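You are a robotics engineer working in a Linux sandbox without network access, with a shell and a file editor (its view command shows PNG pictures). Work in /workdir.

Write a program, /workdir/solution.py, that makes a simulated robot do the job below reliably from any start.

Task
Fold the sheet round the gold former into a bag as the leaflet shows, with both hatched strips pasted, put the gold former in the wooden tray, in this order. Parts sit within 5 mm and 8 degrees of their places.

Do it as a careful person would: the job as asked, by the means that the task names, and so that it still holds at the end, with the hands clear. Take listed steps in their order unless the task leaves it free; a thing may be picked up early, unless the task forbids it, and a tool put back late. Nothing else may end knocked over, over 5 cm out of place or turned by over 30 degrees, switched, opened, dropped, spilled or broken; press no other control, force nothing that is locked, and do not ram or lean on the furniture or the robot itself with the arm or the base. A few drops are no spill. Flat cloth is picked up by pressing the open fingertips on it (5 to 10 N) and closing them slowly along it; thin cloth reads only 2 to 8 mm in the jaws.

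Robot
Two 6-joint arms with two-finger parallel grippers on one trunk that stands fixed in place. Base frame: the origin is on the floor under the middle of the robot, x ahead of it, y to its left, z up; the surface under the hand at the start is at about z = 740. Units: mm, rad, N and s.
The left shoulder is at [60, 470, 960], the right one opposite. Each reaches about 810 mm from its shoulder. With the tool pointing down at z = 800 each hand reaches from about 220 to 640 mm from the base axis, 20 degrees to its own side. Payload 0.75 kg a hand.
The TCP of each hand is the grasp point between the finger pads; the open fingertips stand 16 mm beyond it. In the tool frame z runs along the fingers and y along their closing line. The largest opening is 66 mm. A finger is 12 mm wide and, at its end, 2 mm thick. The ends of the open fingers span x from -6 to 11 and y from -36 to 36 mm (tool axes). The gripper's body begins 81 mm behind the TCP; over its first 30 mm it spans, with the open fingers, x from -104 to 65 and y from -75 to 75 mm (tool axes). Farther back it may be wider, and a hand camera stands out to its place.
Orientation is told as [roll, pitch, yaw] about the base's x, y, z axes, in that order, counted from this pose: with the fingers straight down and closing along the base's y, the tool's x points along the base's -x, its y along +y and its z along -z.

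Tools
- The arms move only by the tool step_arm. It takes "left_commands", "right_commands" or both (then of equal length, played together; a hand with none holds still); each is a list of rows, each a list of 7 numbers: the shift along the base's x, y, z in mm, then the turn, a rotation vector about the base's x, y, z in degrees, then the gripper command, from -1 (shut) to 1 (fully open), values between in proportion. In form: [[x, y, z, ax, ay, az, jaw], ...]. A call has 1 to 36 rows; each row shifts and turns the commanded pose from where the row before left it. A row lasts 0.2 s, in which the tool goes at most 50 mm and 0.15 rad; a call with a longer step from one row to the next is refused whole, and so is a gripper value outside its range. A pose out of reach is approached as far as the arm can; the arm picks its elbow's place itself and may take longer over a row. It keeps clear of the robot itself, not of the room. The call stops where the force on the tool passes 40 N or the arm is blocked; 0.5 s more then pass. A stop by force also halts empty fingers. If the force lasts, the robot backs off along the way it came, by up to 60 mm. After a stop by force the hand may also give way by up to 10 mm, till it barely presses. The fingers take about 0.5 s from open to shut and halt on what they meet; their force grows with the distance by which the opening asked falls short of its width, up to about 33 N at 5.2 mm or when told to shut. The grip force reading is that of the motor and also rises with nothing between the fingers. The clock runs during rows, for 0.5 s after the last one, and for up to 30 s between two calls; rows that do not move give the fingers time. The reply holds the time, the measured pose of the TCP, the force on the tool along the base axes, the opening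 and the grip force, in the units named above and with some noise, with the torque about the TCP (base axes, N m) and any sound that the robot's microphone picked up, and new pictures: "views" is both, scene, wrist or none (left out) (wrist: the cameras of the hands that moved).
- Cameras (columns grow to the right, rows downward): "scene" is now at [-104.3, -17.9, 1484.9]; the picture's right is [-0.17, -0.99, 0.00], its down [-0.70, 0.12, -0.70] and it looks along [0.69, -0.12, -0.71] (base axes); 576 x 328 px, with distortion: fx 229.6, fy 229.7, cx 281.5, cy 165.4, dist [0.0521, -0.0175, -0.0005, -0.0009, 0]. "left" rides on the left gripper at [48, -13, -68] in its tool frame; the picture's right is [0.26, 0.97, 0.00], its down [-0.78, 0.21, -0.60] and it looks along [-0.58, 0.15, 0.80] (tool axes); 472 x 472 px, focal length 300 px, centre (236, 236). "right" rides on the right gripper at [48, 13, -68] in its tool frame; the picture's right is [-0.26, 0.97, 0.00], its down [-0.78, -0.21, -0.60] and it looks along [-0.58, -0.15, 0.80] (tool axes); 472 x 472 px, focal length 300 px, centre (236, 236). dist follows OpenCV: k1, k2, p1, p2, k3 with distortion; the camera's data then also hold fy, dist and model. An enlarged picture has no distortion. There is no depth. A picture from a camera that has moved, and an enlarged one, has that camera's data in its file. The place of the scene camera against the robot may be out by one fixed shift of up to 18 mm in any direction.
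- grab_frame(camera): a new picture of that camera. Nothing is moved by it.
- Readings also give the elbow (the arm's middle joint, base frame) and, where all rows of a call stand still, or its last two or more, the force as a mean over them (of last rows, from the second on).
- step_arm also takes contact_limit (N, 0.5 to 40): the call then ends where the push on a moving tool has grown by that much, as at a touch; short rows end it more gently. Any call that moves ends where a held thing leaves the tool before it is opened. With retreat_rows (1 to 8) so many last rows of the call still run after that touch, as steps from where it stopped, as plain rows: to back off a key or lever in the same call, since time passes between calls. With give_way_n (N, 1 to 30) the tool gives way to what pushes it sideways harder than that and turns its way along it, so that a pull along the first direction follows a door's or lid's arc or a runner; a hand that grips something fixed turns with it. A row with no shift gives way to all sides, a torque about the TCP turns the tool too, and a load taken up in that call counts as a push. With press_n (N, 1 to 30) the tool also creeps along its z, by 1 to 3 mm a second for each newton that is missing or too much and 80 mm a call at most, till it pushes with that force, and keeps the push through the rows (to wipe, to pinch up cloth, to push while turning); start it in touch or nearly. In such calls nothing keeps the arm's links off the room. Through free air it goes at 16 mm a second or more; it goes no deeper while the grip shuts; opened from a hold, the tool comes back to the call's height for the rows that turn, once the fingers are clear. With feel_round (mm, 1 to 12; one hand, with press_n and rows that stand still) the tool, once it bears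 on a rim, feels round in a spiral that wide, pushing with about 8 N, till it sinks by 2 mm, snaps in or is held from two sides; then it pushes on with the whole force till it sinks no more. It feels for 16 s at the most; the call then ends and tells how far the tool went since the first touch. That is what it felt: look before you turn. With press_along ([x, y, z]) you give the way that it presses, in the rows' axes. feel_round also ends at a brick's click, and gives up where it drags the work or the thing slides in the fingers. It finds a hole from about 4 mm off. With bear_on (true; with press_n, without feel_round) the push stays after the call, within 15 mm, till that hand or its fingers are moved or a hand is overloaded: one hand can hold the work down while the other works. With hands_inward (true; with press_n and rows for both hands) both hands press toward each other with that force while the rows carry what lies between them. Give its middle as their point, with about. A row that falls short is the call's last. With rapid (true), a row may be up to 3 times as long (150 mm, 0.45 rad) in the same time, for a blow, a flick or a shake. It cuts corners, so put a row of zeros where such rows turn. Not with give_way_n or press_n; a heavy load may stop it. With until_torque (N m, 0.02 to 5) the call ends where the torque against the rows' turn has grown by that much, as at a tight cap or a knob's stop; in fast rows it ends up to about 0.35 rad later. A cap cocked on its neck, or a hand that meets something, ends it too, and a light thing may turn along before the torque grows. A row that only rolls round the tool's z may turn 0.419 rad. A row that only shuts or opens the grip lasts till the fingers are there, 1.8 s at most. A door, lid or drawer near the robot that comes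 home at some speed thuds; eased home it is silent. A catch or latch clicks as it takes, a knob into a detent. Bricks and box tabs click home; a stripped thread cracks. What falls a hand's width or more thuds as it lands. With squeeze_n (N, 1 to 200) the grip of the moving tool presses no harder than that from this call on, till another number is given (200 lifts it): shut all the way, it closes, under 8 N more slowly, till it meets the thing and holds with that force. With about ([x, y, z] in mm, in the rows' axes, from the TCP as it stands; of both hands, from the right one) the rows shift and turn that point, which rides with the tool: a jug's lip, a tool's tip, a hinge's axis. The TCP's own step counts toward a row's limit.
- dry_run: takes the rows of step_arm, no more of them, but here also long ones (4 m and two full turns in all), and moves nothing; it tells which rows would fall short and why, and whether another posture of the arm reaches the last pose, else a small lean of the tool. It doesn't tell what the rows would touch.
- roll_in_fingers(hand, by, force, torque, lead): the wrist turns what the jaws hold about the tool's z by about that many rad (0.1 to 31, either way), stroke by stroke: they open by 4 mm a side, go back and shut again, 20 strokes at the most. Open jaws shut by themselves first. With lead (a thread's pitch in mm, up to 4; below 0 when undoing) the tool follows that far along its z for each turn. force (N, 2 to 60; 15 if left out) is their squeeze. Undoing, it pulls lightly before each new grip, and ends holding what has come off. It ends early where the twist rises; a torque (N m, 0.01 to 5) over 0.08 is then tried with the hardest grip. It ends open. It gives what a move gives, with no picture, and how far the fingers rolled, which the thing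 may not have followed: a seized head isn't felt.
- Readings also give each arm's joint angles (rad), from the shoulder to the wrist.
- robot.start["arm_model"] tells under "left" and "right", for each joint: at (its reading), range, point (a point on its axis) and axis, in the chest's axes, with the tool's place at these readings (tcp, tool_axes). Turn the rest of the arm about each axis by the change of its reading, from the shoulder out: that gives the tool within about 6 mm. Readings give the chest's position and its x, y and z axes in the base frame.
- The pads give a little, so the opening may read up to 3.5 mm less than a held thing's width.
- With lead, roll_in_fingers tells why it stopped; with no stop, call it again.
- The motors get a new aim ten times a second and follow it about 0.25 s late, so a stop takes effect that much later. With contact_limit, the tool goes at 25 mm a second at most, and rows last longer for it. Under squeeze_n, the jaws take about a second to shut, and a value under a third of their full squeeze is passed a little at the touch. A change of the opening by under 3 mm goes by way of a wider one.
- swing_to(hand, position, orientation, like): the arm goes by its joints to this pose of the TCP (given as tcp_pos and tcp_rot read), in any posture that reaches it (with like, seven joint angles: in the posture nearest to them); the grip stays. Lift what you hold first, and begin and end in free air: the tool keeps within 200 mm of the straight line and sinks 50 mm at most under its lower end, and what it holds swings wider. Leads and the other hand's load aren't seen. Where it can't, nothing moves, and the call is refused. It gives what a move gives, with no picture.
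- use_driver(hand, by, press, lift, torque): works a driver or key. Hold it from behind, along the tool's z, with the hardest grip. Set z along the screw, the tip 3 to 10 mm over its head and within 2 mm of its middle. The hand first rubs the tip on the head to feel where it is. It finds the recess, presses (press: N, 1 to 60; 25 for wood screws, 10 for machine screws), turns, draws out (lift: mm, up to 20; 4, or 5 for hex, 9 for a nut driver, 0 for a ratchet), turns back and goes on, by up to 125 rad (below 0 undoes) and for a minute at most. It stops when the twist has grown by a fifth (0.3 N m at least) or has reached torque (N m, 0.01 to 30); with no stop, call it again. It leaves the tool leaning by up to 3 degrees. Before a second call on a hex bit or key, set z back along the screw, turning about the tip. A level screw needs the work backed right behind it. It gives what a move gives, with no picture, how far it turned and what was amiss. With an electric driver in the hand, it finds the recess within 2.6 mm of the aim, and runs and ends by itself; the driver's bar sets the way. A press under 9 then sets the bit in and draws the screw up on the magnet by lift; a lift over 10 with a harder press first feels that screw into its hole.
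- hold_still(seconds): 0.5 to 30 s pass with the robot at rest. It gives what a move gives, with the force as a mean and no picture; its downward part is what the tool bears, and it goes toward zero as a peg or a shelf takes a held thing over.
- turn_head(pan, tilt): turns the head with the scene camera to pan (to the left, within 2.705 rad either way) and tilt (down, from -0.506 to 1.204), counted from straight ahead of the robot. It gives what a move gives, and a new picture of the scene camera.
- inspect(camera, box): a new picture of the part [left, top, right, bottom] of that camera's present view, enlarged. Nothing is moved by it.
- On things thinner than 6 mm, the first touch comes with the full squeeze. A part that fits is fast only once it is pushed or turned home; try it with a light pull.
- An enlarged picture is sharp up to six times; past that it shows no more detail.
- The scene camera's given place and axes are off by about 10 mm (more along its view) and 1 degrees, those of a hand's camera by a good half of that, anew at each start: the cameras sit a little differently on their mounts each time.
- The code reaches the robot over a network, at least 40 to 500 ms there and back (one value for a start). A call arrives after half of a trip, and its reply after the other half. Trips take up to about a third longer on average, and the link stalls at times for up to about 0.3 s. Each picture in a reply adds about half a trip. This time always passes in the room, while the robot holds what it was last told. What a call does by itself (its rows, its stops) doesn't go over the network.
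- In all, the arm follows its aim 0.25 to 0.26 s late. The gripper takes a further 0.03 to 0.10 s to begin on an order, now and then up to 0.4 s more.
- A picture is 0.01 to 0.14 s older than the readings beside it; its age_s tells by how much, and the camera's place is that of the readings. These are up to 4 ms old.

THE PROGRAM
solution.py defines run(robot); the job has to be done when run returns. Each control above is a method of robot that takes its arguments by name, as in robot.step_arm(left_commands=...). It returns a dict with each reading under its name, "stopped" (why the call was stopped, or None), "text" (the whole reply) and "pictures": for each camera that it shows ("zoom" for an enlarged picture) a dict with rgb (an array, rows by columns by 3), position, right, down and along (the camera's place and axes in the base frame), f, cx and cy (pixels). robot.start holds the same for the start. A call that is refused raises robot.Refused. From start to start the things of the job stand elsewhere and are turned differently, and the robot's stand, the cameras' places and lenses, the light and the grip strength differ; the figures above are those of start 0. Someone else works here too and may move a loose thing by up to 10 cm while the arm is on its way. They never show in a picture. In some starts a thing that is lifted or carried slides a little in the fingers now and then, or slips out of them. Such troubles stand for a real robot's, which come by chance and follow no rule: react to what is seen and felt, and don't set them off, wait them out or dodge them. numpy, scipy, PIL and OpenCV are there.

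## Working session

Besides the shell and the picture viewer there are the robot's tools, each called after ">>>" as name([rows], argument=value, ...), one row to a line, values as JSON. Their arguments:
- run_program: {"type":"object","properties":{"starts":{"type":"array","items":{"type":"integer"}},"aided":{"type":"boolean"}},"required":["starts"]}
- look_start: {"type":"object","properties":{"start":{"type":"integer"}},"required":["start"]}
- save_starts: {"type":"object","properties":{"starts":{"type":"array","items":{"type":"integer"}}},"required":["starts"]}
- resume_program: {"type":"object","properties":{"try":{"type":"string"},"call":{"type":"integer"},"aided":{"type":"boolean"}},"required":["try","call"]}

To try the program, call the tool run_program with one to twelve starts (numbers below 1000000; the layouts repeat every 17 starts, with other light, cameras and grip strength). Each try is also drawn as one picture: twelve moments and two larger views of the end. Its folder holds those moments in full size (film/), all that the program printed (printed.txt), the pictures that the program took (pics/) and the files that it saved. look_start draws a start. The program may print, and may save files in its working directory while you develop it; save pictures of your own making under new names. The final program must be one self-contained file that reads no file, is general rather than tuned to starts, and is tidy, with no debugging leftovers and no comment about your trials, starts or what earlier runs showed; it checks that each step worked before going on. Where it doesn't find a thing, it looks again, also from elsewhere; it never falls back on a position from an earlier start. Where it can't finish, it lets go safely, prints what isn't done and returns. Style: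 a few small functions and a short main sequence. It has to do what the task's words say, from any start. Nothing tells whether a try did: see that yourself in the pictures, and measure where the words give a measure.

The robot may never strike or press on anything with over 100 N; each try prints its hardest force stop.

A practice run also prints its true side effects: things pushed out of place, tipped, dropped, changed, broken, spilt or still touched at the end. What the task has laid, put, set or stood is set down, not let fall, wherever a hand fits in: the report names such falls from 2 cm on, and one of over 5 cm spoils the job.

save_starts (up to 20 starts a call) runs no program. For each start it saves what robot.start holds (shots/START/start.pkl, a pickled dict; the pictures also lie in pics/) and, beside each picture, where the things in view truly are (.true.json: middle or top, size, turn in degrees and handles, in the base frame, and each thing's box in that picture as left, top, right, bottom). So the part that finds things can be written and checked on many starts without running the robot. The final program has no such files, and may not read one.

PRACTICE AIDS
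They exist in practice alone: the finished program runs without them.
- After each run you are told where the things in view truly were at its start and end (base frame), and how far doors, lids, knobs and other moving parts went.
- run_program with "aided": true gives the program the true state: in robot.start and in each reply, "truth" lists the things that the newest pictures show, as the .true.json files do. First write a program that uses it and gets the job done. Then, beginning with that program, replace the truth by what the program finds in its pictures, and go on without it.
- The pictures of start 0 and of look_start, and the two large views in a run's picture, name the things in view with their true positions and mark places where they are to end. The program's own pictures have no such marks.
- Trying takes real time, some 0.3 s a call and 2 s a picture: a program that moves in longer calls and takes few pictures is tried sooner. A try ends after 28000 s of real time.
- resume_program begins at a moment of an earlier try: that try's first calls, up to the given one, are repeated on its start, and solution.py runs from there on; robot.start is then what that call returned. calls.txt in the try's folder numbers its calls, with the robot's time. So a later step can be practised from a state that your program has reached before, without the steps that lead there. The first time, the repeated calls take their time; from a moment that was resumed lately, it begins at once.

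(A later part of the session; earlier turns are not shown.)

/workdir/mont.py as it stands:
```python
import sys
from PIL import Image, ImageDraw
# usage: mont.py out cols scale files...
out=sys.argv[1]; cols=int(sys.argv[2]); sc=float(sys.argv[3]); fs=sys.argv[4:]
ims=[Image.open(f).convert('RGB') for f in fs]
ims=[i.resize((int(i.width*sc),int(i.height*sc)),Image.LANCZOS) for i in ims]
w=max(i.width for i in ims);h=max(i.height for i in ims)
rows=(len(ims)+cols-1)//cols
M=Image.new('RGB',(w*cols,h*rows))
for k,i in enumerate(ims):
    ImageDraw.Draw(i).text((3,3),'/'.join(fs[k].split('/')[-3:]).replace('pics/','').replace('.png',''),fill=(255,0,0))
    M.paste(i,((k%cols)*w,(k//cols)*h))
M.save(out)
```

View /workdir/m.png

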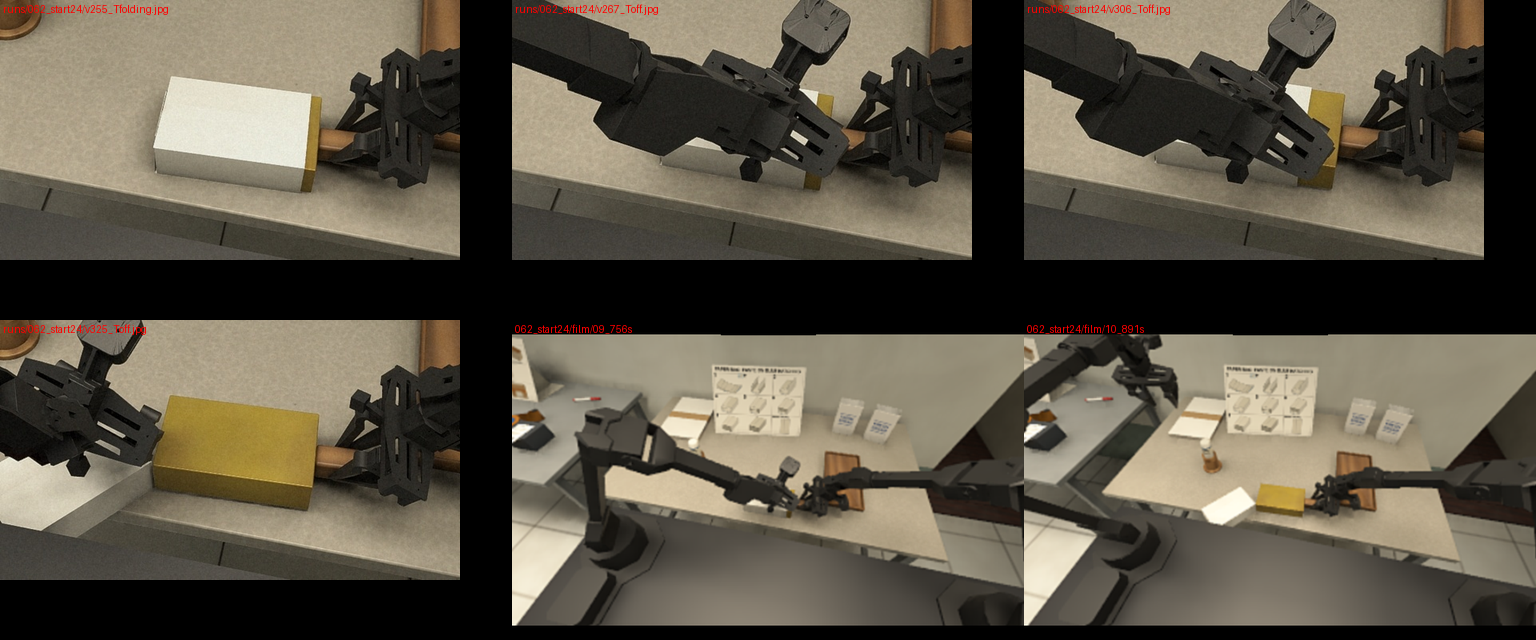

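```bash
cd /workdir; cat src/vision.py
```

```text
# ---------------------------------------------------------------- pictures

class View:
    """An undistorted picture with its camera's place and the colour measures that the fits use."""

    def __init__(self, picture):
        self.rgb = np.asarray(picture['rgb'])
        self.pos = np.array(picture['position'], float)
        axes = np.array([picture['right'], picture['down'], picture['along']], float).T
        self.axes = rot(rotvec(axes))
        self.f, self.centre = float(picture['f']), np.array([picture['cx'], picture['cy']]) - 0.5
        im = cv2.GaussianBlur(self.rgb.astype(np.float32), (0, 0), 0.8)
        top, low = im.max(2), im.min(2)
        pale = (top - low < 0.35 * top) & (top > 0.45 * np.percentile(top, 95))
        white = np.median(im[pale], axis=0) if pale.sum() > 200 else np.full(3, 150.0)
        r, g, b = np.moveaxis(im / white.astype(np.float32), 2, 0)
        self.light = np.log((r + g + b) / 3 + 0.25)
        self.yellow = ((r + g) / 2 - b) / ((r + g) / 2 + 0.08)
        self.tint = (r + g) / 2 - b
        self.hue = (r - g) / np.maximum(r - b, 0.02)
        self.blue = b - r > 0.35 * (b + 0.08)
        self.dark = (np.maximum(r, b) < 0.42) & (self.yellow < 0.25)
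        self.gold = (self.yellow > 0.33) & (self.hue < 0.38)
        self.wood = (self.yellow > 0.17) & (self.hue > 0.44) & (self.hue < 0.8) & ~self.dark

    def project(self, points, pos=None, axes=None):
        d = (np.asarray(points) - (self.pos if pos is None else pos)) @ (self.axes if axes is None else axes)
        return self.centre + self.f * d[..., :2] / np.maximum(d[..., 2:], 1.0)

    def ray(self, pixel):
        d = (np.asarray(pixel, float) - self.centre) / self.f
        return np.concatenate([d, np.ones(d.shape[:-1] + (1,))], -1) @ self.axes.T

    def on_level(self, pixel, z):
        d = self.ray(pixel)
        return self.pos + d * (z - self.pos[2]) / d[..., 2:]

    def inside(self, pixel, margin=2):
        h, w = self.light.shape
        return ((pixel > margin) & (pixel < [w - 1 - margin, h - 1 - margin])).all(-1)

    def sample(self, image, pixel):
        pixel = np.atleast_2d(np.asarray(pixel, np.float32))
        grid = np.clip(pixel.reshape(pixel.shape[0], -1, 2), -9, 9999)
        out = cv2.remap(image.astype(np.float32), grid, None, cv2.INTER_LINEAR, borderMode=cv2.BORDER_REPLICATE)
        return out.reshape(pixel.shape[:-1])


WHITE, GOLD, WOOD = range(3)
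COLOUR, PAPER, LINE, FOLD = range(4)  # kinds of edges


def find_edges(view, pixel, normal, kind, reach):
    """For each model point, up to three offsets along its normal at which the picture has an edge of its kind."""
    steps = np.arange(-reach - 4, reach + 5)
    grid = pixel[:, None] + steps[None, :, None] * normal[:, None]
    light, tint = view.sample(view.light, grid), view.sample(view.tint, grid)
    blocked = (view.sample(view.dark, grid) > 0.5) | ~view.inside(grid, 0)

    def at(a, k):
        return a[:, 4 + k:a.shape[1] - 4 + k]
    dims = (at(light, -1) - at(light, 1) + at(light, -2) - at(light, 2)) / 2
    pales = (at(tint, -1) - at(tint, 1) + at(tint, -2) - at(tint, 2)) / 2
    ridge = np.minimum(at(light, -2) + at(light, -3), at(light, 2) + at(light, 3)) / 2 - at(light, 0)
    score = np.choose(kind[:, None], [pales / 0.07, np.maximum(dims - pales, -0.6 * dims) / 0.035,
                                      ridge / 0.025, np.abs(dims) / 0.04])
    covered = np.any([at(blocked, k) for k in range(-4, 5)], 0)
    peak = (score[:, 1:-1] > score[:, :-2]) & (score[:, 1:-1] >= score[:, 2:]) & ~covered[:, 1:-1]
    height = np.where(peak, score[:, 1:-1], 0)
    best = np.argsort(-height, 1)[:, :3]
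    a, b, c = (np.take_along_axis(score, best + k, 1) for k in range(3))
    offset = best + 1 - reach + np.clip(0.5 * (a - c) / np.minimum(a - 2 * b + c, -1e-6), -0.5, 0.5)
    height = np.take_along_axis(height, best, 1)
    offset[(height < 1) | (height < 0.4 * height[:, :1])] = np.nan
    return offset, ~covered[:, reach]


def hidden(points, eye, polygons):
    """Which points lie behind one of the flat convex polygons, seen from the eye."""
    ray = points - eye
    length = np.linalg.norm(ray, axis=1)
    out = np.zeros(len(points), bool)
    for p in polygons:
        n = np.cross(p[1] - p[0], p[2] - p[1])
        t = ((p[0] - eye) @ n) / (ray @ n + 1e-9)
        inward = np.cross(n, np.roll(p, -1, 0) - p)
        within = ((eye + t[:, None] * ray) @ inward.T > (p * inward).sum(1)).all(1)
        out |= within & (t > 0) & ((1 - t) * length > 0.6)
    return out


def paint(view, model, state, *camera):
    """The colours that a model would show in a view."""
    image = np.zeros(view.light.shape, np.uint8)
    for body, colour in model.layers(model.corners(state), view.pos):
        cv2.fillConvexPoly(image, cv2.convexHull(np.round(view.project(body, *camera)).astype(np.int32)), colour)
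    return image


class Fit:
    """Lays a wire model on the edges of one picture.

    The unknowns are the model's state and six numbers that correct the camera (turn about a pivot, shift).
    spread is their prior standard deviation; a zero keeps one fixed.
    """

    def __init__(self, view, model, state, spread, turn=0.0, shift=0.0, pivot=None):
        self.view, self.model = view, model
        self.prior = np.r_[state, np.zeros(6)]
        self.x = self.prior.copy()
        self.spread = np.r_[np.broadcast_to(spread, len(state)), [turn] * 3, [shift] * 3]
        self.free = np.flatnonzero(self.spread)
        self.pivot = view.pos if pivot is None else pivot
        self.share, self.count = 0.0, 0
        self.information = np.zeros((len(self.x), len(self.x)))

    @property
    def state(self):
        return self.x[:-6].copy()

    def camera(self, x=None):
        x = self.x if x is None else x
        r = rot(x[-6:-3])
        return self.pivot + r @ (self.view.pos - self.pivot) + x[-3:], r @ self.view.axes

    def samples(self, kinds):
        """Points along the visible edges, as weights on the model's corners, with pixel, outward normal and kind."""
        view, (pos, axes) = self.view, self.camera()
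        corners = self.model.corners(self.state)
        weights, ahead, middle, kind = [], [], [], []
        for i, j, k, inner in self.model.edges(corners, pos):
            if k in kinds:
                size = view.f / max(np.linalg.norm((corners[i] + corners[j]) / 2 - pos), 80)
                n = int(np.clip(np.linalg.norm(corners[j] - corners[i]) * size / 6, 1, 40))
                w = np.zeros((n, len(corners)))
                w[:, j] = (np.arange(n) + 0.7) / (n + 0.4)
                w[:, i] = 1 - w[:, j]
                weights.append(w)
                ahead += [unit(corners[j] - corners[i])] * n
                middle += [inner] * n
                kind += [k] * n
        weights = np.vstack(weights)
        points = weights @ corners
        pixel = view.project(points, pos, axes)
        normal = (view.project(points + ahead, pos, axes) - pixel)[:, ::-1] * [1, -1]
        normal /= np.linalg.norm(normal, axis=1, keepdims=True) + 1e-9
        inward = view.project(0.98 * points + 0.02 * np.array(middle), pos, axes) - pixel
        normal *= np.where((normal * inward).sum(1) > 0, -1, 1)[:, None]
        seen = view.inside(pixel) & ((points - pos) @ axes[:, 2] > 25)
        seen &= ~hidden(points, pos, self.model.faces(corners))
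        return weights[seen], pixel[seen], normal[seen], np.array(kind)[seen]

    def centre_on(self, mask, bodies, reach):
        """Shifts the camera so that the image of these convex bodies covers the mask best."""
        view, (pos, axes) = self.view, self.camera()
        shape = np.zeros(np.array(mask.shape) // 4 + 2 * (reach // 4), np.float32)
        for body in bodies:
            hull = cv2.convexHull(np.round(view.project(body, pos, axes) / 4 + reach // 4).astype(np.int32))
            cv2.fillConvexPoly(shape, hull, 1.0)
        votes = np.where(mask, 1, np.where(view.dark, 0, -1)).astype(np.float32)
        votes = cv2.resize(votes, (mask.shape[1] // 4, mask.shape[0] // 4), interpolation=cv2.INTER_AREA)
        score = cv2.matchTemplate(shape, votes, cv2.TM_CCORR)
        offsets = np.abs(np.arange(len(score)) - reach // 4)
        best = cv2.minMaxLoc(score - 0.2 * (offsets + offsets[:, None]))[3]
        shift = 4 * (np.array(best) - reach // 4)
        depth = (np.vstack(bodies).mean(0) - pos) @ axes[:, 2]
        self.x[-3:] += axes[:, :2] @ shift * depth / view.f
        return self

    def refine(self, reaches, kinds=(COLOUR, PAPER, LINE, FOLD)):
        for reach in reaches:
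            weights, pixel, normal, kind = self.samples(kinds)
            if len(pixel) < 6:
                self.share, self.count = 0.0, 0
                break
            offsets, clear = find_edges(self.view, pixel, normal, kind, reach)

            def moved(x):
                now = self.view.project(weights @ self.model.corners(x[:-6]), *self.camera(x))
                return ((now - pixel) * normal).sum(1)
            steps = np.diag(self.spread)[self.free]
            slope = np.array([moved(self.x + 0.01 * s) * 100 for s in steps]).reshape(len(steps), len(pixel)).T
            pull = (self.prior - self.x)[self.free] / self.spread[self.free]
            d = np.zeros(len(steps))
            for scale in np.geomspace(reach, max(1.0, reach / 5), 6):
                miss = np.nan_to_num(offsets - (slope @ d)[:, None], nan=1e3)
                miss = miss[np.arange(len(miss)), np.abs(miss).argmin(1)]
                w = 1 / (1 + (miss / scale) ** 2) ** 2 / (4 + scale ** 2)
                normal_matrix = slope.T @ (slope * w[:, None])
                d += np.linalg.solve(normal_matrix + np.eye(len(d)), slope.T @ (w * miss) + pull - d)
            self.x += d @ steps
            self.count = int((np.abs(miss) < self.model.SLACK).sum())
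            self.share = self.count / max(clear.sum(), 1)
            self.information[np.ix_(self.free, self.free)] = normal_matrix / np.outer(*[self.spread[self.free]] * 2)
        return self

    def scan(self, k, values):
        """The value of one unknown at which the edges that it moves, and the gold that it hides, suit the picture best."""
        view, support = self.view, []
        votes = np.where(view.dark, 0, np.clip((view.yellow - 0.25) / 0.15, -1, 1))
        for value in values:
            self.x[k] = value
            moving = (self.model.corners(self.state + (np.arange(len(self.state)) == k))
                      != self.model.corners(self.state)).any(1)
            weights, pixel, normal, kind = self.samples((PAPER,))
            offsets, clear = find_edges(view, pixel, normal, kind, 5)
            hit = np.exp(-0.5 * (np.nan_to_num(offsets, nan=9) / 2) ** 2).max(1)
            gold = paint(view, self.model, self.state, *self.camera()) == GOLD
            support.append((hit - 0.4)[(weights @ moving > 0.25) & clear].sum() + votes[gold].sum() / 40)
        self.x[k] = self.prior[k] = values[np.argmax(support)]
        print('   scan', k, (support - max(support)).round().astype(int))  # DBG
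        return self.x[k]


# ---------------------------------------------------------------- the sheet and the former

# State of the work: the sheet's place, the former's place on it, and the nine crease angles.
(X, Y, YAW, FORMER_U, FORMER_V, FORMER_YAW, L_SIDE, L_BACK, L_TUCK, L_POINT,
 R_SIDE, R_BACK, R_TUCK, R_POINT, BOTTOM) = range(15)
FLAT = np.r_[np.zeros(6), np.radians([11.4, 6.4, 0, 0, 11.4, 6.4, 0, 0, 20])]
BOX_FACES = [(0, 1, 3, 2), (4, 6, 7, 5), (0, 4, 5, 1), (2, 3, 7, 6), (0, 2, 6, 4), (1, 5, 7, 3)]


def box(us, vs, zs):
    return np.array([[u, v, z] for u in us for v in vs for z in zs], float)


def outline(corners, faces, eye):
    """The edges of a convex body that border its image."""
    sides = set()
    for face in faces:
        p = corners[list(face)]
        if np.cross(p[1] - p[0], p[2] - p[1]) @ (eye - p[0]) > 0:
            sides ^= {tuple(sorted(e)) for e in zip(face, face[1:] + face[:1])}
    return sides


BLOCK, HANDLE = box((-77.3, 92.7), (-49, 49), (1, 49)), box((92.7, 144.7), (-14, 14), (11, 39))


def back_to_front(parts, eye):
    return sorted(parts, key=lambda part: -np.linalg.norm(part[0].mean(0) - eye))


class Work:
    """Wire model of sheet and former. Sheet axes: u toward the handle, v to its left, z up from the table."""
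    SLACK = 1.5  # pixels by which an edge may miss and still count

    @staticmethod
    def place(state, points):
        return np.asarray(points, float) @ rz(state[YAW]).T + [state[X], state[Y], TABLE]

    @staticmethod
    def wing(state, sign):
        """Root, outward direction and inner normal of the side flap and of the back flap on one side."""
        k = L_SIDE if sign > 0 else R_SIDE
        root, out = np.array([0, sign * 50.0, 0.5]), []
        for angle in (state[k], state[k] + state[k + 1]):
            along = np.array([0, sign * np.cos(angle), np.sin(angle)])
            out.append((root, along, np.array([0, -sign * np.sin(angle), np.cos(angle)])))
            root = root + along * (50.0 if sign > 0 else 51.3)
        return out

    @staticmethod
    def bottom(state, a, v=0.0):
        return np.array([-81.4 - a * np.cos(state[BOTTOM]), v, 0.5 + a * np.sin(state[BOTTOM])])

    def corners(self, state):
        former = np.vstack([BLOCK, HANDLE]) @ rz(state[FORMER_YAW]).T + [state[FORMER_U], state[FORMER_V], 0]
        p = [[-81.4, -50, 0.5], [81.5, -50, 0.5], [81.5, 50, 0.5], [-81.4, 50, 0.5]]
        p += [self.bottom(state, a, v) for a, v in ((0, 49), (48, 32), (48, -32), (0, -49))]
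        for sign, k in ((1, L_TUCK), (-1, R_TUCK)):
            (r1, a1, n1), (r2, a2, n2) = self.wing(state, sign)
            p += [r1 - 78.6 * U, r2 - 78.6 * U, r2 + 81.5 * U, r1 + 81.5 * U]
            p += [r2 - 77 * U, r2 + 61.3 * a2 - 77 * U, r2 + 61.3 * a2 + 81.5 * U, r2 + 81.5 * U]
            d = 30 * (n1 * np.sin(state[k]) - U * np.cos(state[k])) - 78.6 * U
            p += [r1 + 1.5 * a1 - 78.6 * U, r1 + 13 * a1 + d, r2 - 13 * a1 + d, r2 - 1.5 * a1 - 78.6 * U]
            d = 34 * (n2 * np.sin(state[k + 1]) - U * np.cos(state[k + 1])) - 80 * U
            p += [r2 + a2 - 80 * U, r2 + 18.5 * a2 + d, r2 + 48.5 * a2 + d, r2 + 49 * a2 - 80 * U]
        p += [r2 + b * a2 + a * U + 0.5 * n2 for a, b in ((-70.5, 42.5), (-70.5, 58.8), (76, 58.8), (76, 42.5))]
        p += [self.bottom(state, a, v) + 0.5 * Z for a, v in ((22.3, 30.2), (40.3, 30.2), (40.3, -30.2), (22.3, -30.2))]
        return self.place(state, np.vstack([former, p]))

    def faces(self, corners):
        solids = [corners[k + np.array(f)] for k in (0, 8) for f in BOX_FACES]
        return solids + list(corners[16:56].reshape(-1, 4, 3))

    @staticmethod
    def panels(corners, eye):
        """Middle and inner normal of each panel, and how squarely its inner side faces the eye."""
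        panels = corners[16:].reshape(-1, 4, 3)
        middle = panels.mean(1)
        normal = np.cross(panels[:, 1] - panels[:, 0], panels[:, 2] - panels[:, 1])
        normal *= (np.array([1, 1, -1, -1, -1, -1, 1, 1, 1, 1, 1, 1]) / np.linalg.norm(normal, axis=1))[:, None]
        return middle, normal, ((eye - middle) * normal).sum(1) / np.linalg.norm(eye - middle, axis=1)

    def layers(self, corners, eye):
        """The convex parts with their colours, from back to front."""
        outer = corners[16:].reshape(-1, 4, 3)[self.panels(corners, eye)[2] < 0]
        return back_to_front([(corners[:8], GOLD), (corners[8:16], WOOD)], eye) + [(panel, WHITE) for panel in outer]

    def edges(self, corners, eye):
        out = [(i, j, COLOUR, corners[:8].mean(0)) for i, j in outline(corners, BOX_FACES, eye)]
        middle, normal, facing = self.panels(corners, eye)
        for k, cut in enumerate(((), (0, 1, 2)) + ((2,), (1, 2), (0, 1, 2), (0, 1, 2)) * 2):
            out += [(16 + 4 * k + e, 17 + 4 * k + e, PAPER, middle[k]) for e in cut]
        for k, parent in ((1, 0), (3, 2), (4, 2), (5, 3), (7, 6), (8, 6), (9, 7)):
            if facing[k] * facing[parent] < 0:
                kind = PAPER
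            else:
                kind = LINE if normal[k] @ normal[parent] > 0.9 else FOLD
            out.append((16 + 4 * k, 19 + 4 * k, kind, middle[k]))
        for k in (10, 11):
            if facing[k] > 0.3:
                out += [(16 + 4 * k + e, 16 + 4 * k + (e + 1) % 4, LINE, middle[k]) for e in range(4)]
        return out


WORK = Work()


class Solids:
    """Wire model of a thing made of convex bodies (points, faces, colour), to be found by the colour of the first.

    Its state is x, y and yaw; level is the height of its origin.
    """
    SLACK = 2.2

    def __init__(self, *bodies, level=TABLE):
        self.points = np.vstack([body[0] for body in bodies])
        self.level, self.bodies, self.colour, first = level, [], bodies[0][2], 0
        for points, faces, colour in bodies:
            self.bodies.append((slice(first, first + len(points)), [tuple(first + k for k in f) for f in faces], colour))
            first += len(points)

    def corners(self, state):
        return self.points @ rz(state[2]).T + [state[0], state[1], self.level]

    def faces(self, corners):
        return [corners[list(f)] for _, faces, colour in self.bodies if colour != self.colour for f in faces]

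    def layers(self, corners, eye):
        return back_to_front([(corners[part], colour) for part, _, colour in self.bodies], eye)

    def edges(self, corners, eye):
        return [(i, j, COLOUR, corners[part].mean(0)) for part, faces, colour in self.bodies if colour == self.colour
                for i, j in outline(corners, faces, eye)]


def cylinder(radius, low, high, colour, n=24):
    a = 2 * np.pi * np.arange(n) / n
    points = np.array([[radius * np.cos(t), radius * np.sin(t), z] for z in (low, high) for t in a])
    walls = [(k, (k + 1) % n, n + (k + 1) % n, n + k) for k in range(n)]
    return points, walls + [tuple(range(n - 1, -1, -1)), tuple(range(n, 2 * n))], colour


FINGER = np.array([[x[k], y[k], (-30, 16.1)[k]] for x in ((-18, -1.9), (17.6, 8.2))
                   for y in ((37.7, 33.4), (55, 35.2)) for k in (0, 1)])
FINGERS = Solids((FINGER, BOX_FACES, None), (FINGER[[2, 3, 0, 1, 6, 7, 4, 5]] * [1, -1, 1], BOX_FACES, None), level=0)
FORMER = Solids((BLOCK, BOX_FACES, GOLD), (HANDLE, BOX_FACES, WOOD))
WRAPPED_FORMER = Solids((box((81.5, 92.7), (-49, 49), (1, 49)), BOX_FACES, GOLD), (HANDLE, BOX_FACES, WOOD),
                        (box((-80, 81.5), (-50, 50), (0, 50)), BOX_FACES, WHITE))
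TRAY = Solids((box((-144, 144), (-74, 74), (0, 20)), BOX_FACES, WOOD))
HOLDER = Solids(cylinder(40, 0, 7, WOOD), cylinder(29, 7, 74, WOOD), cylinder(19, 74, 144, WHITE))
```

```bash
cd /workdir; cat src/bottle.py src/push.py
```

```text
# ---------------------------------------------------------------- the paste bottle

BOTTLE_RADIUS, BAND_TO_NOZZLE = 19.2, 101.0


def thickest_patch(mask):
    """Pixels (column, row) of the patch of a mask that has the largest solid core."""
    labels = cv2.connectedComponents(cv2.morphologyEx(mask.astype(np.uint8), cv2.MORPH_OPEN, np.ones((3, 3))))[1]
    core = labels[cv2.erode(mask.astype(np.uint8), np.ones((4, 4))) > 0]
    return np.argwhere(labels == (np.bincount(core).argmax() if len(core) else -1))[:, ::-1]


def sight_band(view, axis):
    """Middle of the bottle's blue band, by its width, and the bottle's direction, by its slant."""
    pixels = thickest_patch(view.blue)
    if len(pixels) < 150:
        raise Trouble('the paste bottle is not to be seen')
    rays = view.ray(pixels)
    for _ in range(4):
        ahead = unit(np.cross(np.cross(axis, rays.mean(0)), axis))
        aside = np.cross(axis, ahead)
        angle = np.arctan2(rays @ aside, rays @ ahead)
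        middle, far = (angle.max() + angle.min()) / 2, BOTTLE_RADIUS / np.sin(np.ptp(angle) / 2)
        centre = view.pos + far * (ahead * np.cos(middle) + aside * np.sin(middle))
        depth = np.sqrt(np.abs(BOTTLE_RADIUS ** 2 - (far * np.sin(angle - middle)) ** 2))
        reach = (far * np.cos(angle - middle) - depth) / np.hypot(rays @ aside, rays @ ahead)
        points = (view.pos + rays * reach[:, None] - centre)[depth > 7]
        terms = np.c_[np.ones(len(points)), points @ ahead, points @ aside]
        along, a, b = np.linalg.lstsq(terms, points @ axis, rcond=None)[0]
        centre, axis = centre + along * axis, unit(axis - a * ahead - b * aside)
    return centre, axis


def strip(state, name, along, across=0.0):
    """A point of a hatched strip in the sheet's axes: along and across run from -1 to 1."""
    along, across = np.asarray(along, float)[..., None], np.asarray(across, float)[..., None]
    if name == 'side':
        root, outward, _ = WORK.wing(state, -1)[1]
        return root + (50.6 + 8.1 * across) * outward + (2.7 + 69 * along) * U
    root, outward = WORK.bottom(state, 0), WORK.bottom(state, 1) - WORK.bottom(state, 0)
    return root + (31.4 + 9 * across) * outward + 26 * along * [0, 1, 0]


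def bare_spots(bench, name):
    """The places along a strip at which the scene camera shows blue hatching all the way across, so no paste."""
    along = np.linspace(-0.88, 0.88, 16) if name == 'side' else np.linspace(-0.7, 0.7, 5)
    view = bench.eye.look(bench.at(*strip(bench.work, name, 0)), 400)
    fit = Fit(view, WORK, bench.work, 0, 0.001, 2).refine((6, 3))
    nearby = along[:, None, None] + np.linspace(-1, 1, 15) / len(along)
    points = strip(bench.work, name, nearby, np.linspace(-0.7, 0.7, 15)[:, None])
    pixels = view.project(WORK.place(bench.work, points), *fit.camera())
    blue, seen = -view.sample(view.yellow, pixels).mean(2), view.sample(view.dark, pixels).mean((1, 2)) < 0.1
    print('   blue', (100 * blue.min(1)).round(), (100 * blue.max(1)).round(), seen * 1); show(fit, 'paste')  # DBG
    return along[seen & (blue.min(1) > 0.35 * np.median(blue.max(1)))]


class Bottle:
    """The paste bottle in the left hand, from its holder and back."""
    GRIP_LEVEL, REST_LEVEL, CARRY_LEVEL, LEAN = TABLE + 104, TABLE + 18, TABLE + 95, 30
    ASIDE = (-40, -20, -60, -5)  # headings off the arm's plane, which keep the wrist from going straight
    NOZZLE = (GRIP_LEVEL - REST_LEVEL) * -Z @ hand(0, LEAN)

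    def __init__(self, bench):
        self.bench, self.arm = bench, bench.left
        self.home = self.heading = self.nozzle = self.axis = None

    def take(self):
        bench, arm = self.bench, self.arm
        place = np.r_[bench.room.holder[:2], self.GRIP_LEVEL]
        turns = hand(arm.bearing(place) + self.ASIDE, self.LEAN)
        ways = [Way(place - [[55], [0]] * r[:, 2], np.array([r, r]), OPEN, TCP) for r in turns]
        r = turns[bench.approach(arm, ways, bends=(1,))]
        band = sight_band(bench.hand_view(arm), -Z)[0]
        print('   band', band)  # DBG
        if np.linalg.norm(band[:2] - place[:2]) > 22:
            raise Trouble('the paste bottle is not in its holder')
        bench.move(arm, (np.r_[band[:2], self.GRIP_LEVEL], r), point=TCP, within=2)
        bench.grip(arm, 0)
        self.heading, self.nozzle, self.axis = self.facing(), self.NOZZLE, unit(self.NOZZLE)
        self.watch()
        self.home = np.r_[arm.pose(point=self.nozzle - 32 * self.axis)[0][:2], self.level()]

    def level(self):
        return self.arm.pose(point=self.nozzle)[0][2]

    def watch(self):
        """Looks how the bottle lies in the fingers now. Returns how far (mm) its nozzle has slid."""
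        band, axis = sight_band(self.bench.hand_view(self.arm, on_tool=True), self.axis)
        if self.arm.width < 25 or np.linalg.norm(np.cross(band, axis)) > 20:
            raise Trouble('the paste bottle is not in the hand')
        before, self.nozzle, self.axis = self.nozzle, band + BAND_TO_NOZZLE * axis, axis
        t = self.bench.robot.truth.get('paste bottle'); print('   nozzle', self.nozzle, self.axis * 57, round(self.level()), self.arm.pose(point=self.nozzle)[0] - t['centre'] + 63 * Z if t else '')  # DBG
        return np.linalg.norm(self.nozzle - before)

    def carry(self, *places, heading, **options):
        """Takes the nozzle through places with the bottle upright."""
        upright = hand(heading, np.degrees(np.arctan2(self.axis[0], self.axis[2])))
        self.bench.move(self.arm, *[(p, upright) for p in places], point=self.nozzle, **options)

    def facing(self):
        ahead = self.arm.pose()[1][:, 2]
        return np.degrees(np.arctan2(ahead[1], ahead[0]))

    def fly(self, place, heading):
        over = [np.r_[p[:2], self.CARRY_LEVEL] for p in (self.arm.pose(point=self.nozzle)[0], place)]
        self.carry(over[0], heading=self.facing(), free=False)
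        self.carry(over[1], heading=heading, step=16)
        self.watch()

    def hover(self, place, heading):
        for _ in range(3):
            self.carry(place, heading=heading, within=1.5)
            if self.watch() < 2.5:
                break

    def draw(self, ends):
        rooms = np.minimum(line_rooms(self.bench, ends), 15)
        heading = self.arm.bearing(ends.mean(0)) + self.ASIDE[rooms.argmax()]
        self.fly(ends[0], heading)
        self.bench.confirm(WORK, self.bench.work)
        self.hover(ends[0] + 15 * Z, heading)
        self.carry(*ends, ends[1] + 15 * Z, heading=heading, step=4, free=False)
        self.fly(self.home, self.heading)

    def put_back(self):
        """Lowers the bottle into its holder. If its cap lands on the ring in there, it is tried a little aside."""
        bench, arm = self.bench, self.arm
        if np.linalg.norm((arm.pose(point=self.nozzle)[0] - self.home)[:2]) > 15:
            self.fly(self.home, self.heading)
        self.hover(self.home + 62 * Z, self.heading)
        for k in range(14):
            place = self.home + np.sqrt(k) * rz(2.4 * k)[:, 0]
            self.carry(place + 27 * Z, place + 11 * Z, heading=self.heading, step=5, free=False)
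            self.watch()
            if self.level() < self.home[2] + 15.5:
                self.carry(place, heading=self.heading, step=4, free=False)
                break
        bench.grip(arm, OPEN)
        p, r = arm.pose()
        bench.move(arm, (p + 70 * Z - 20 * r[:, 2], r), step=14)
        print('   back', bench.robot.grab_frame(camera='left') and bench.robot.truth.get('paste bottle'))  # DBG


def line_rooms(bench, ends):
    """The room for drawing the nozzle between two ends, for each of the hand's headings."""
    bearing = bench.left.bearing(ends.mean(-2, keepdims=True))
    ways = [Way(ends, hand(bearing + aside, Bottle.LEAN), 2 * BOTTLE_RADIUS, Bottle.NOZZLE) for aside in Bottle.ASIDE]
    return np.array([bench.room.rate(bench.left, way, 1)[..., -1] for way in ways])


def paste_room(bench, name, stations):
    return line_rooms(bench, carried(frame(stations), strip(FLAT, name, (-1, 1)))).max(0)


def paste(bench, name):
    """Draws paste along a strip, and again a little lower wherever none has been laid."""
    bottle, bare = Bottle(bench), np.array([-1.0, 1.0])
    bench.find_holder()
    bottle.take()
    try:
        for depth in (1, 3, 5):
            span = np.clip([bare.max() + 0.3, bare.min() - 0.4], -1.04 if name == 'side' else -1.12, 1)
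            bottle.draw(WORK.place(bench.work, strip(bench.work, name, span, 0.2 * (name == 'bottom')) - depth * Z))
            bare = bare_spots(bench, name)
            if not len(bare):
                break
    finally:
        bottle.put_back()
    if len(bare) > 1:
        raise Trouble(f'the {name} strip takes no paste')


# ---------------------------------------------------------------- shifting the work to where the hands can get at it

class Push:
    """Fingertips bear on a point of the former and drive it, with its sheet, straight on or round a pivot."""
    SHARES = np.linspace(0, 1, 13)
    FARTHEST, WIDEST = 120, np.radians(72)

    def __init__(self, contact, heading, pivot=None):
        self.ahead, self.pivot, self.strokes = rz(np.radians(heading))[:, 0], pivot, []
        self.sense = 0 if pivot is None else np.sign((contact[0] - pivot) * heading)
        for tilt in (25, 0):
            for aside in (0, 90, -90, 180) if self.sense else (0, 180):
                overhang = 0.4 - np.tan(np.radians(tilt)) * np.cos(np.radians(aside))
                touch = contact - self.ahead * (5 + 17 * max(overhang, 0))
                places = [touch - 10 * self.ahead + 55 * Z, touch - 10 * self.ahead, touch]
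                self.strokes.append(Stroke(places, heading + aside, tilt, 0, 0 if self.sense else OPEN, (3, 0, 16)))

    def stations(self, start, shares=SHARES):
        turn = self.sense * self.WIDEST * shares
        if self.sense:
            local = np.c_[self.pivot * (1 - np.cos(turn)), -self.pivot * np.sin(turn), turn]
        else:
            local = np.outer(self.FARTHEST * shares, self.ahead)
        return carried((start, rz(start[..., YAW])), local)


def side_pushes(handle_pivot):
    return [Push((u, v * sign, z), 90 * sign, pivot) for sign in (1, -1)
            for u, v, z, pivot in ((8, -49.5, 32, None), (133, -14, 22, handle_pivot), (-64, -49.5, 32, 110))]


TUBE_PUSHES = [Push((92.7, 0, 32), 180)] + side_pushes(-88)
SHEET_PUSHES = [Push((92.7, 0, 32), 180)] + side_pushes(-50) + [Push((-77.3, 0, 32), 0)]
YAW_WEIGHT = np.array([1, 1, 130])


def footprint(state):
    """Points along the edges of the work, in its own axes."""
    corners = WORK.corners(np.r_[0, 0, 0, state[3:]]) - TABLE * Z
    panels = corners[16:56].reshape(-1, 4, 3)
    edges = [panels + (np.roll(panels, 1, 1) - panels) * k / 3 for k in range(3)]
    return np.unique(np.vstack([corners[8:16], np.reshape(edges, (-1, 3))]).round(), axis=0)


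def least_room(needs, stations):
    """The least of the rooms that several needs have at each station."""
    room = np.full(len(stations), 20.0)
    for need in needs:
        hopeful = room > -8
        if hopeful.any():
            room[hopeful] = np.minimum(room[hopeful], need(stations[hopeful]))
    return room


def outcomes(bench, pushes, starts):
    """All that one push can do from these stations: rows of station, cost, and numbers of start, push and share."""
    shape, rows = footprint(bench.work), []
    for k, push in enumerate(pushes):
        stations = push.stations(starts)
        gap = np.minimum.accumulate(bench.room.clearance(shape, stations[:, 1:]), 1)
        room = np.max([bench.room.rate(arm, s.riding(stations), 1) for arm in bench.arms for s in push.strokes], 0)[:, 3:]
        i, j = np.nonzero((gap > -6) & (room > 4))
        cost = 4 * np.maximum(6 - gap[i, j], 0) + 2 * np.maximum(12 - room[i, j], 0)
        rows.append(np.c_[stations[i, j + 1], cost, i, np.full(len(i), k), j + 1])
    return np.vstack(rows)


def first_push(bench, pushes, goals, needs, enough):
    """Beam search for a short row of pushes that ends at a good station; gives the first one and its share, if any."""
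    tree = cKDTree(np.vstack([goals + [0, 0, 2 * np.pi * k] for k in (-1, 0, 1)]) * YAW_WEIGHT)
    beam = np.r_[bench.work[:2], wrap(bench.work[YAW]), np.zeros(4)][None]
    for depth in range(9):
        found = outcomes(bench, pushes, beam[:, :3])
        if not len(found):
            break
        if depth:
            parents = beam[found[:, 4].astype(int)]
            found[:, 3], found[:, 5:] = found[:, 3] + parents[:, 3], parents[:, 5:]
        distance = tree.query(found[:, :3] * YAW_WEIGHT)[0]
        near = found[distance < 20]
        room = least_room(needs, near[:, :3])
        if (room >= enough).any():
            best = near[np.where(room >= enough, room - 0.2 * near[:, 3] - 0.05 * near[:, 6], -np.inf).argmax()]
            print('   plan', depth + 1, best[:3] * [1, 1, 57.3], best[3:])  # DBG
            return pushes[int(best[5])], int(best[6])
        found = found[np.argsort(distance + found[:, 3])]
        beam = found[np.sort(np.unique(np.round(found[:, :3] * YAW_WEIGHT / 35), axis=0, return_index=True)[1])[:30]]
    return None


def shove(bench, push, count):
    stations = push.stations(bench.work[:3])[:count + 1]
    ways = [stroke.riding(stations) for stroke in push.strokes]
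    arm = max(bench.arms, key=lambda a: bench.choose(a, ways)[0])
    way = ways[bench.approach(arm, ways)]
    bench.confirm(WORK, bench.work)
    bench.follow(arm, way[1:2])
    bench.follow(arm, way[2:], free=False)
    bench.work[:3] = stations[-1]
    bench.lift(arm, *-8 * push.ahead)
    bench.park(arm)
    print('   pushed by', arm.side, 'to', stations[-1] * [1, 1, 57.3])  # DBG


def arrange(bench, pushes, needs, yaws):
    """Pushes the work about until it lies at one of these yaws (degrees) with room for what is to be done next."""
    grid = np.array(np.meshgrid(np.arange(330, 521, 13), np.arange(-80, 281, 13), np.radians(yaws))).reshape(3, -1).T
    room = least_room(needs, grid)
    enough = min(14, room.max() - 3)
    for _ in range(16):
        print('   stations', room.max(), enough, (room >= enough).sum(), least_room(needs, bench.work[None, :3]))  # DBG
        if least_room(needs, bench.work[None, :3])[0] >= max(enough - 4, -5):
            return
        plan = first_push(bench, pushes, grid[room >= enough], needs, max(enough, -4))
        enough -= 0.5 if plan else 4
        if plan:
            shove(bench, *plan)
            bench.confirm_tray()
            bench.find_work()
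    raise Trouble('the work cannot be pushed to where the hands can get at it')
```

```bash
cd /workdir; grep -n -B12 -A14 "STOPPED 83" runs/062_start23/log.txt | cut -c1-190; sed -n '78,86p' runs/062_start23/calls.txt | cut -c1-400; echo; grep -n -B8 -A10 "Trouble while folding" runs/062_start23/log.txt | cut -c1-190; echo;  grep -n -B6 -A12 "Trouble while put" runs/062_start18/log.txt | cut -c1-190; ls runs/062_start{23,18}/*moved*
```

```text
22-== lay_out_sheet t=151 12 6 12 6 0 0 0 0 20 | sheet [1.5 0.1 0. ] -0 t0 | former [ 1.2 -0.3  0. ] -0 t0   (54)
23-   search holder 0.93 [324.1 477.6   0. ] fit 0.64 59 [325.8 479.9   0. ]
24-   band [329.6 481.6 856.4]
25-   nozzle [46.5  0.2 71.2] [30.  -0.1 48.5] 759 [-4.7  3.6  1. ]
26-   nozzle [45.5  0.2 71. ] [29.1  0.  49. ] 838 [-1.3  2.4  2.9]
27-   confirm 0.92 410 [-0.1  0.   0. ]
28-   nozzle [45.6  0.5 71.2] [29.3  0.1 48.9] 781 [-1.3  3.6  3. ]
29-   nozzle [46.1  0.9 71.3] [29.7  0.2 48.7] 833 [-3.6  3.9  0.8]
30-   blue [ 0.  0.  0. -0. -0. -0. -0. -0. -0. -1. -0. -0. -0. -1. -1. -1.] [14. 15. 14. 14. 15. 14. 15. 15. 15. 15. 15. 15. 16. 16. 16. 16.] [1 1 1 1 1 1 1 1 1 1 1 1 1 1 1 1]
31-   nozzle [46.5  1.1 71.3] [30.   0.3 48.5] 820 [-3.9  4.5  0.5]
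32-   nozzle [45.2 -0.4 71.8] [29.1 -0.6 49. ] 776 [-1.9  1.8  0.8]
33-   nozzle [44.   0.5 72.7] [27.9 -0.1 49.7] 770 [-2.3  3.3  0.4]
34:STOPPED 83 stopped in row 5 (left hand): the force on the tool passed its limit at 40 N (the readings are from after the stop); the commanded pose is now the measured one
35-Trouble while pasting the side strip: stopped in row 5 (left hand): the force on the tool passed its limit at 40 N (the readings are from after the stop); the commanded pose is now the me
36-tep=4, free=False)
37-    ~~~~~~~~~~^^^^^^^^^^^^^^^^^^^^^^^^^^^^^^^^^^^^^^^^^^^^^^^^^
38-  File "solution.py", line 1316, in carry
39-    self.bench.move(self.arm, *[(p, upright) for p in places], point=self.nozzle, **options)
40-    ~~~~~~~~~~~~~~~^^^^^^^^^^^^^^^^^^^^^^^^^^^^^^^^^^^^^^^^^^^^^^^^^^^^^^^^^^^^^^^^^^^^^^^^^
41-  File "solution.py", line 273, in move
42-    reply = self.play({arm: arm.line(*poses, point=point, step=step, turn=turn)}, **options)
43-  File "solution.py", line 261, in play
44-    raise Trouble(reply['stopped'])
45-<run_path>.Trouble: stopped in row 5 (left hand): the force on the tool passed its limit at 40 N (the readings are from after the stop); the commanded pose is now the measured one
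46-
47-TROUBLE t=216 12 6 11 5 0 0 0 0 20 | sheet [1.5 0.1 0. ] -0 t0 | former [ 1.2 -0.3  0. ] -0 t0   (84)
48-   search holder 0.93 [324.2 477.7   0. ] fit 0.64 58 [325.8 479.9   0. ]
78 207.2 s grab_frame
79 210.9 s step_arm
80 211.1 s grab_frame
81 214.2 s step_arm
82 214.3 s grab_frame
83 216.1 s step_arm
84 216.3 s inspect
85 217.9 s step_arm
86 219.8 s step_arm

116-   band [329.9 483.1 855.9]
117-   nozzle [50.3  0.  71.3] [30.7 -0.5 48. ] 759 [-5.3  4.5  0.9]
118-   nozzle [48.  -1.  73.5] [28.8 -0.9 49.2] 830 [-2.9  1.   1.1]
119-   confirm 0.69 168 [ 2.9 -0.  -1. ]
120-   nozzle [48.  -0.3 73.1] [28.6 -0.5 49.3] 840 [-3.1  3.3  0.7]
121-   nozzle [48.4 -0.2 73. ] [28.8 -0.5 49.2] 820 [-5.2  3.9  1. ]
122-   nozzle [48.8  0.2 73.1] [29.2 -0.3 49. ] 770 [-4.6  2.9  0.8]
123-   back {'name': 'paste bottle', 'centre': [331.0, 481.0, 821.0], 'size': [38.0, 38.0, 126.0], 'yaw': -86.0, 'tilt': 0, 'foot_top_z': [758.0, 884.0]}
124:Trouble while folding and pasting the bottom: a thing is not where it was expected
125-steps[left[0]](bench)
126-    ~~~~~~~~~~~~~~^^^^^^^
127-  File "solution.py", line 1628, in close_end
128-    paste(bench, 'bottom')
129-    ~~~~~^^^^^^^^^^^^^^^^^
130-  File "solution.py", line 1381, in paste
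131-    bottle.draw(WORK.place(bench.work, strip(bench.work, name, span, 0.2 * (name == 'bottom')) - depth * Z))
132-    ~~~~~~~~~~~^^^^^^^^^^^^^^^^^^^^^^^^^^^^^^^^^^^^^^^^^^^^^^^^^^^^^^^^^^^^^^^^^^^^^^^^^^^^^^^^^^^^^^^^^^^^^
133-  File "solution.py", line 1338, in draw
134-    self.bench.confirm(WORK, self.bench.work)

126-   mouth -77
127-== taking the bag off the former t=656 92 89 90 91 89 89 90 90 90 | sheet [-187.8   -2.5    0. ] -1 t0 | former [-2.4  4.3  0. ] 0 t0   (281)
128-   search tray 0.96 [ 431.9 -119.2   20. ] fit 0.89 109 [ 433.1 -117.1   21.5]
129-== find_tray t=668 92 89 90 91 89 89 90 90 90 | sheet [-187.8   -2.5    0. ] -1 t0 | former [-1.4  2.3 -1. ] 0 t0   (289)
130-   search former 0.93 [359.1 103.3 -90. ] fit 1.0 104 [360.7 105.9 -89.5]
131-   confirm 0.0 0 [-0. -0.  0.]
132:Trouble while putting the former in the tray: a thing is not where it was expected
133-Traceback (most recent call last):
134-  File "solution.py", line 1762, in carry_out
135-    steps[left[0]](bench)
136-    ~~~~~~~~~~~~~~^^^^^^^
137-  File "solution.py", line 1697, in put_former_in_tray
138-    k = take_handle(bench, arm, ways, FORMER, former)
139-  File "solution.py", line 1527, in take_handle
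140-    bench.confirm(model, state)
141-    ~~~~~~~~~~~~~^^^^^^^^^^^^^^
142-  File "solution.py", line 1043, in confirm
143-    raise Trouble('a thing is not where it was expected')
144-<run_path>.Trouble: a thing is not where it was expected
runs/062_start18/v294_moved.jpg
runs/062_start18/v294_moved.npz
runs/062_start23/v267_moved.jpg
runs/062_start23/v267_moved.npz
```

```bash
cd /workdir; python mont.py m.png 3 1 runs/062_start18/v294_moved.jpg runs/062_start23/v267_moved.jpg runs/062_start23/v084_TTROUBLE.jpg; sed -n '49,60p' runs/062_start23/log.txt | cut -c1-170; grep -h confirm runs/06[12]_start*/log.txt | grep -v "bench\|File" | awk '{print}' | sed 's/\[ */[/' | awk -F'[][]' '{split($2,a," "); d=sqrt(a[1]^2+a[2]^2); if (d>1.5|| a[3]>0.6||a[3]<-0.6) print}'
```

```text
   search tray 0.98 [ 364.5 -134.8    5. ] fit 1.0 122 [ 365.7 -134.1    4.5]
   search sheet 0.94 [339.7 140.7  10. ] fit 0.96 430 [338.2 141.4   9.2]
   stations 20.0 14 98 [18.2]
== lay_out_sheet t=228 12 6 11 5 0 0 0 0 20 | sheet [1.9 0.3 0. ] -0 t0 | former [1.6 0.  0. ] -0 t0   (95)
   search holder 0.93 [324.2 477.6   0. ] fit 0.64 58 [325.8 479.8   0. ]
   band [329.  482.  856.8]
   nozzle [49.8 -1.  73.3] [30.4 -1.  48.2] 759 [-5.4  3.9  0.8]
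   nozzle [48.9 -1.9 73.1] [29.7 -1.4 48.6] 831 [-2.7  2.7  2.6]
   confirm 0.94 422 [-0.1 -0.   0. ]
   nozzle [49.2 -0.7 73.1] [29.9 -0.8 48.5] 780 [-2.   3.3  2.6]
   nozzle [50.  -1.3 73.1] [30.5 -1.2 48.1] 839 [-5.5  2.9  0.2]
   blue [ 0. -0. -0. -0.  0. -1. -0. -1. -1. -1. -0. -1. -0. -1. -1. -1.] [13. 15. 14. 14. 15. 14. 15. 15. 15. 15. 15. 15. 15. 15. 16. 15.] [1 1 1 1 1 1 1 1 1 1 1 1 1 1 1
   confirm 0.88 51 [-0.4 -2.1  0.6]
   confirm 0.88 80 [5.2 -2.6 -0.2]
   confirm 0.53 66 [-0.8  1.6  0.9]
   confirm 0.56 62 [-0.9  1.5  0.9]
   confirm 0.57 62 [-1.1  1.7  0.9]
   confirm 0.53 63 [-1.1  1.7  0.9]
   confirm 0.56 64 [-1.   1.7  0.9]
   confirm 0.83 177 [-0.7  0.2  0.8]
   confirm 0.77 53 [0.6 -3.8 -0.7]
   confirm 0.62 55 [5.4 -0.3  0.5]
   confirm 0.75 328 [-0.  -1.8 -0.1]
   confirm 0.58 66 [1.5 0.7 0. ]
   confirm 0.46 52 [1.9 0.9 0. ]
   confirm 0.72 200 [-1.3 -1.1  0.1]
   confirm 0.5 61 [6.2 -1.9 -1.5]
   confirm 0.5 51 [7.6 0.1 1. ]
   confirm 0.69 303 [0.9 -1.5  0. ]
   confirm 0.59 52 [5.2 0.7 0.4]
   confirm 0.86 340 [0.5  2.  -0.1]
   confirm 0.86 225 [2.2 -0.7 -0.2]
   confirm 0.59 51 [4.4 -1.4  0.4]
   confirm 0.75 336 [1.3 -1.1  0.2]
   confirm 0.55 54 [3.6 -0.5 -0. ]
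   confirm 0.95 360 [0.   2.5 -0.1]
   confirm 0.78 347 [0.5 3.6 0.1]
   confirm 0.69 168 [2.9 -0.  -1. ]
   confirm 0.79 200 [1.5 -0.2  0.4]
   confirm 0.85 86 [10.9  3.   1.4]
   confirm 0.76 192 [-0.2 -1.7 -0.1]
   confirm 0.69 59 [4.7 -4.4 -0.6]
```

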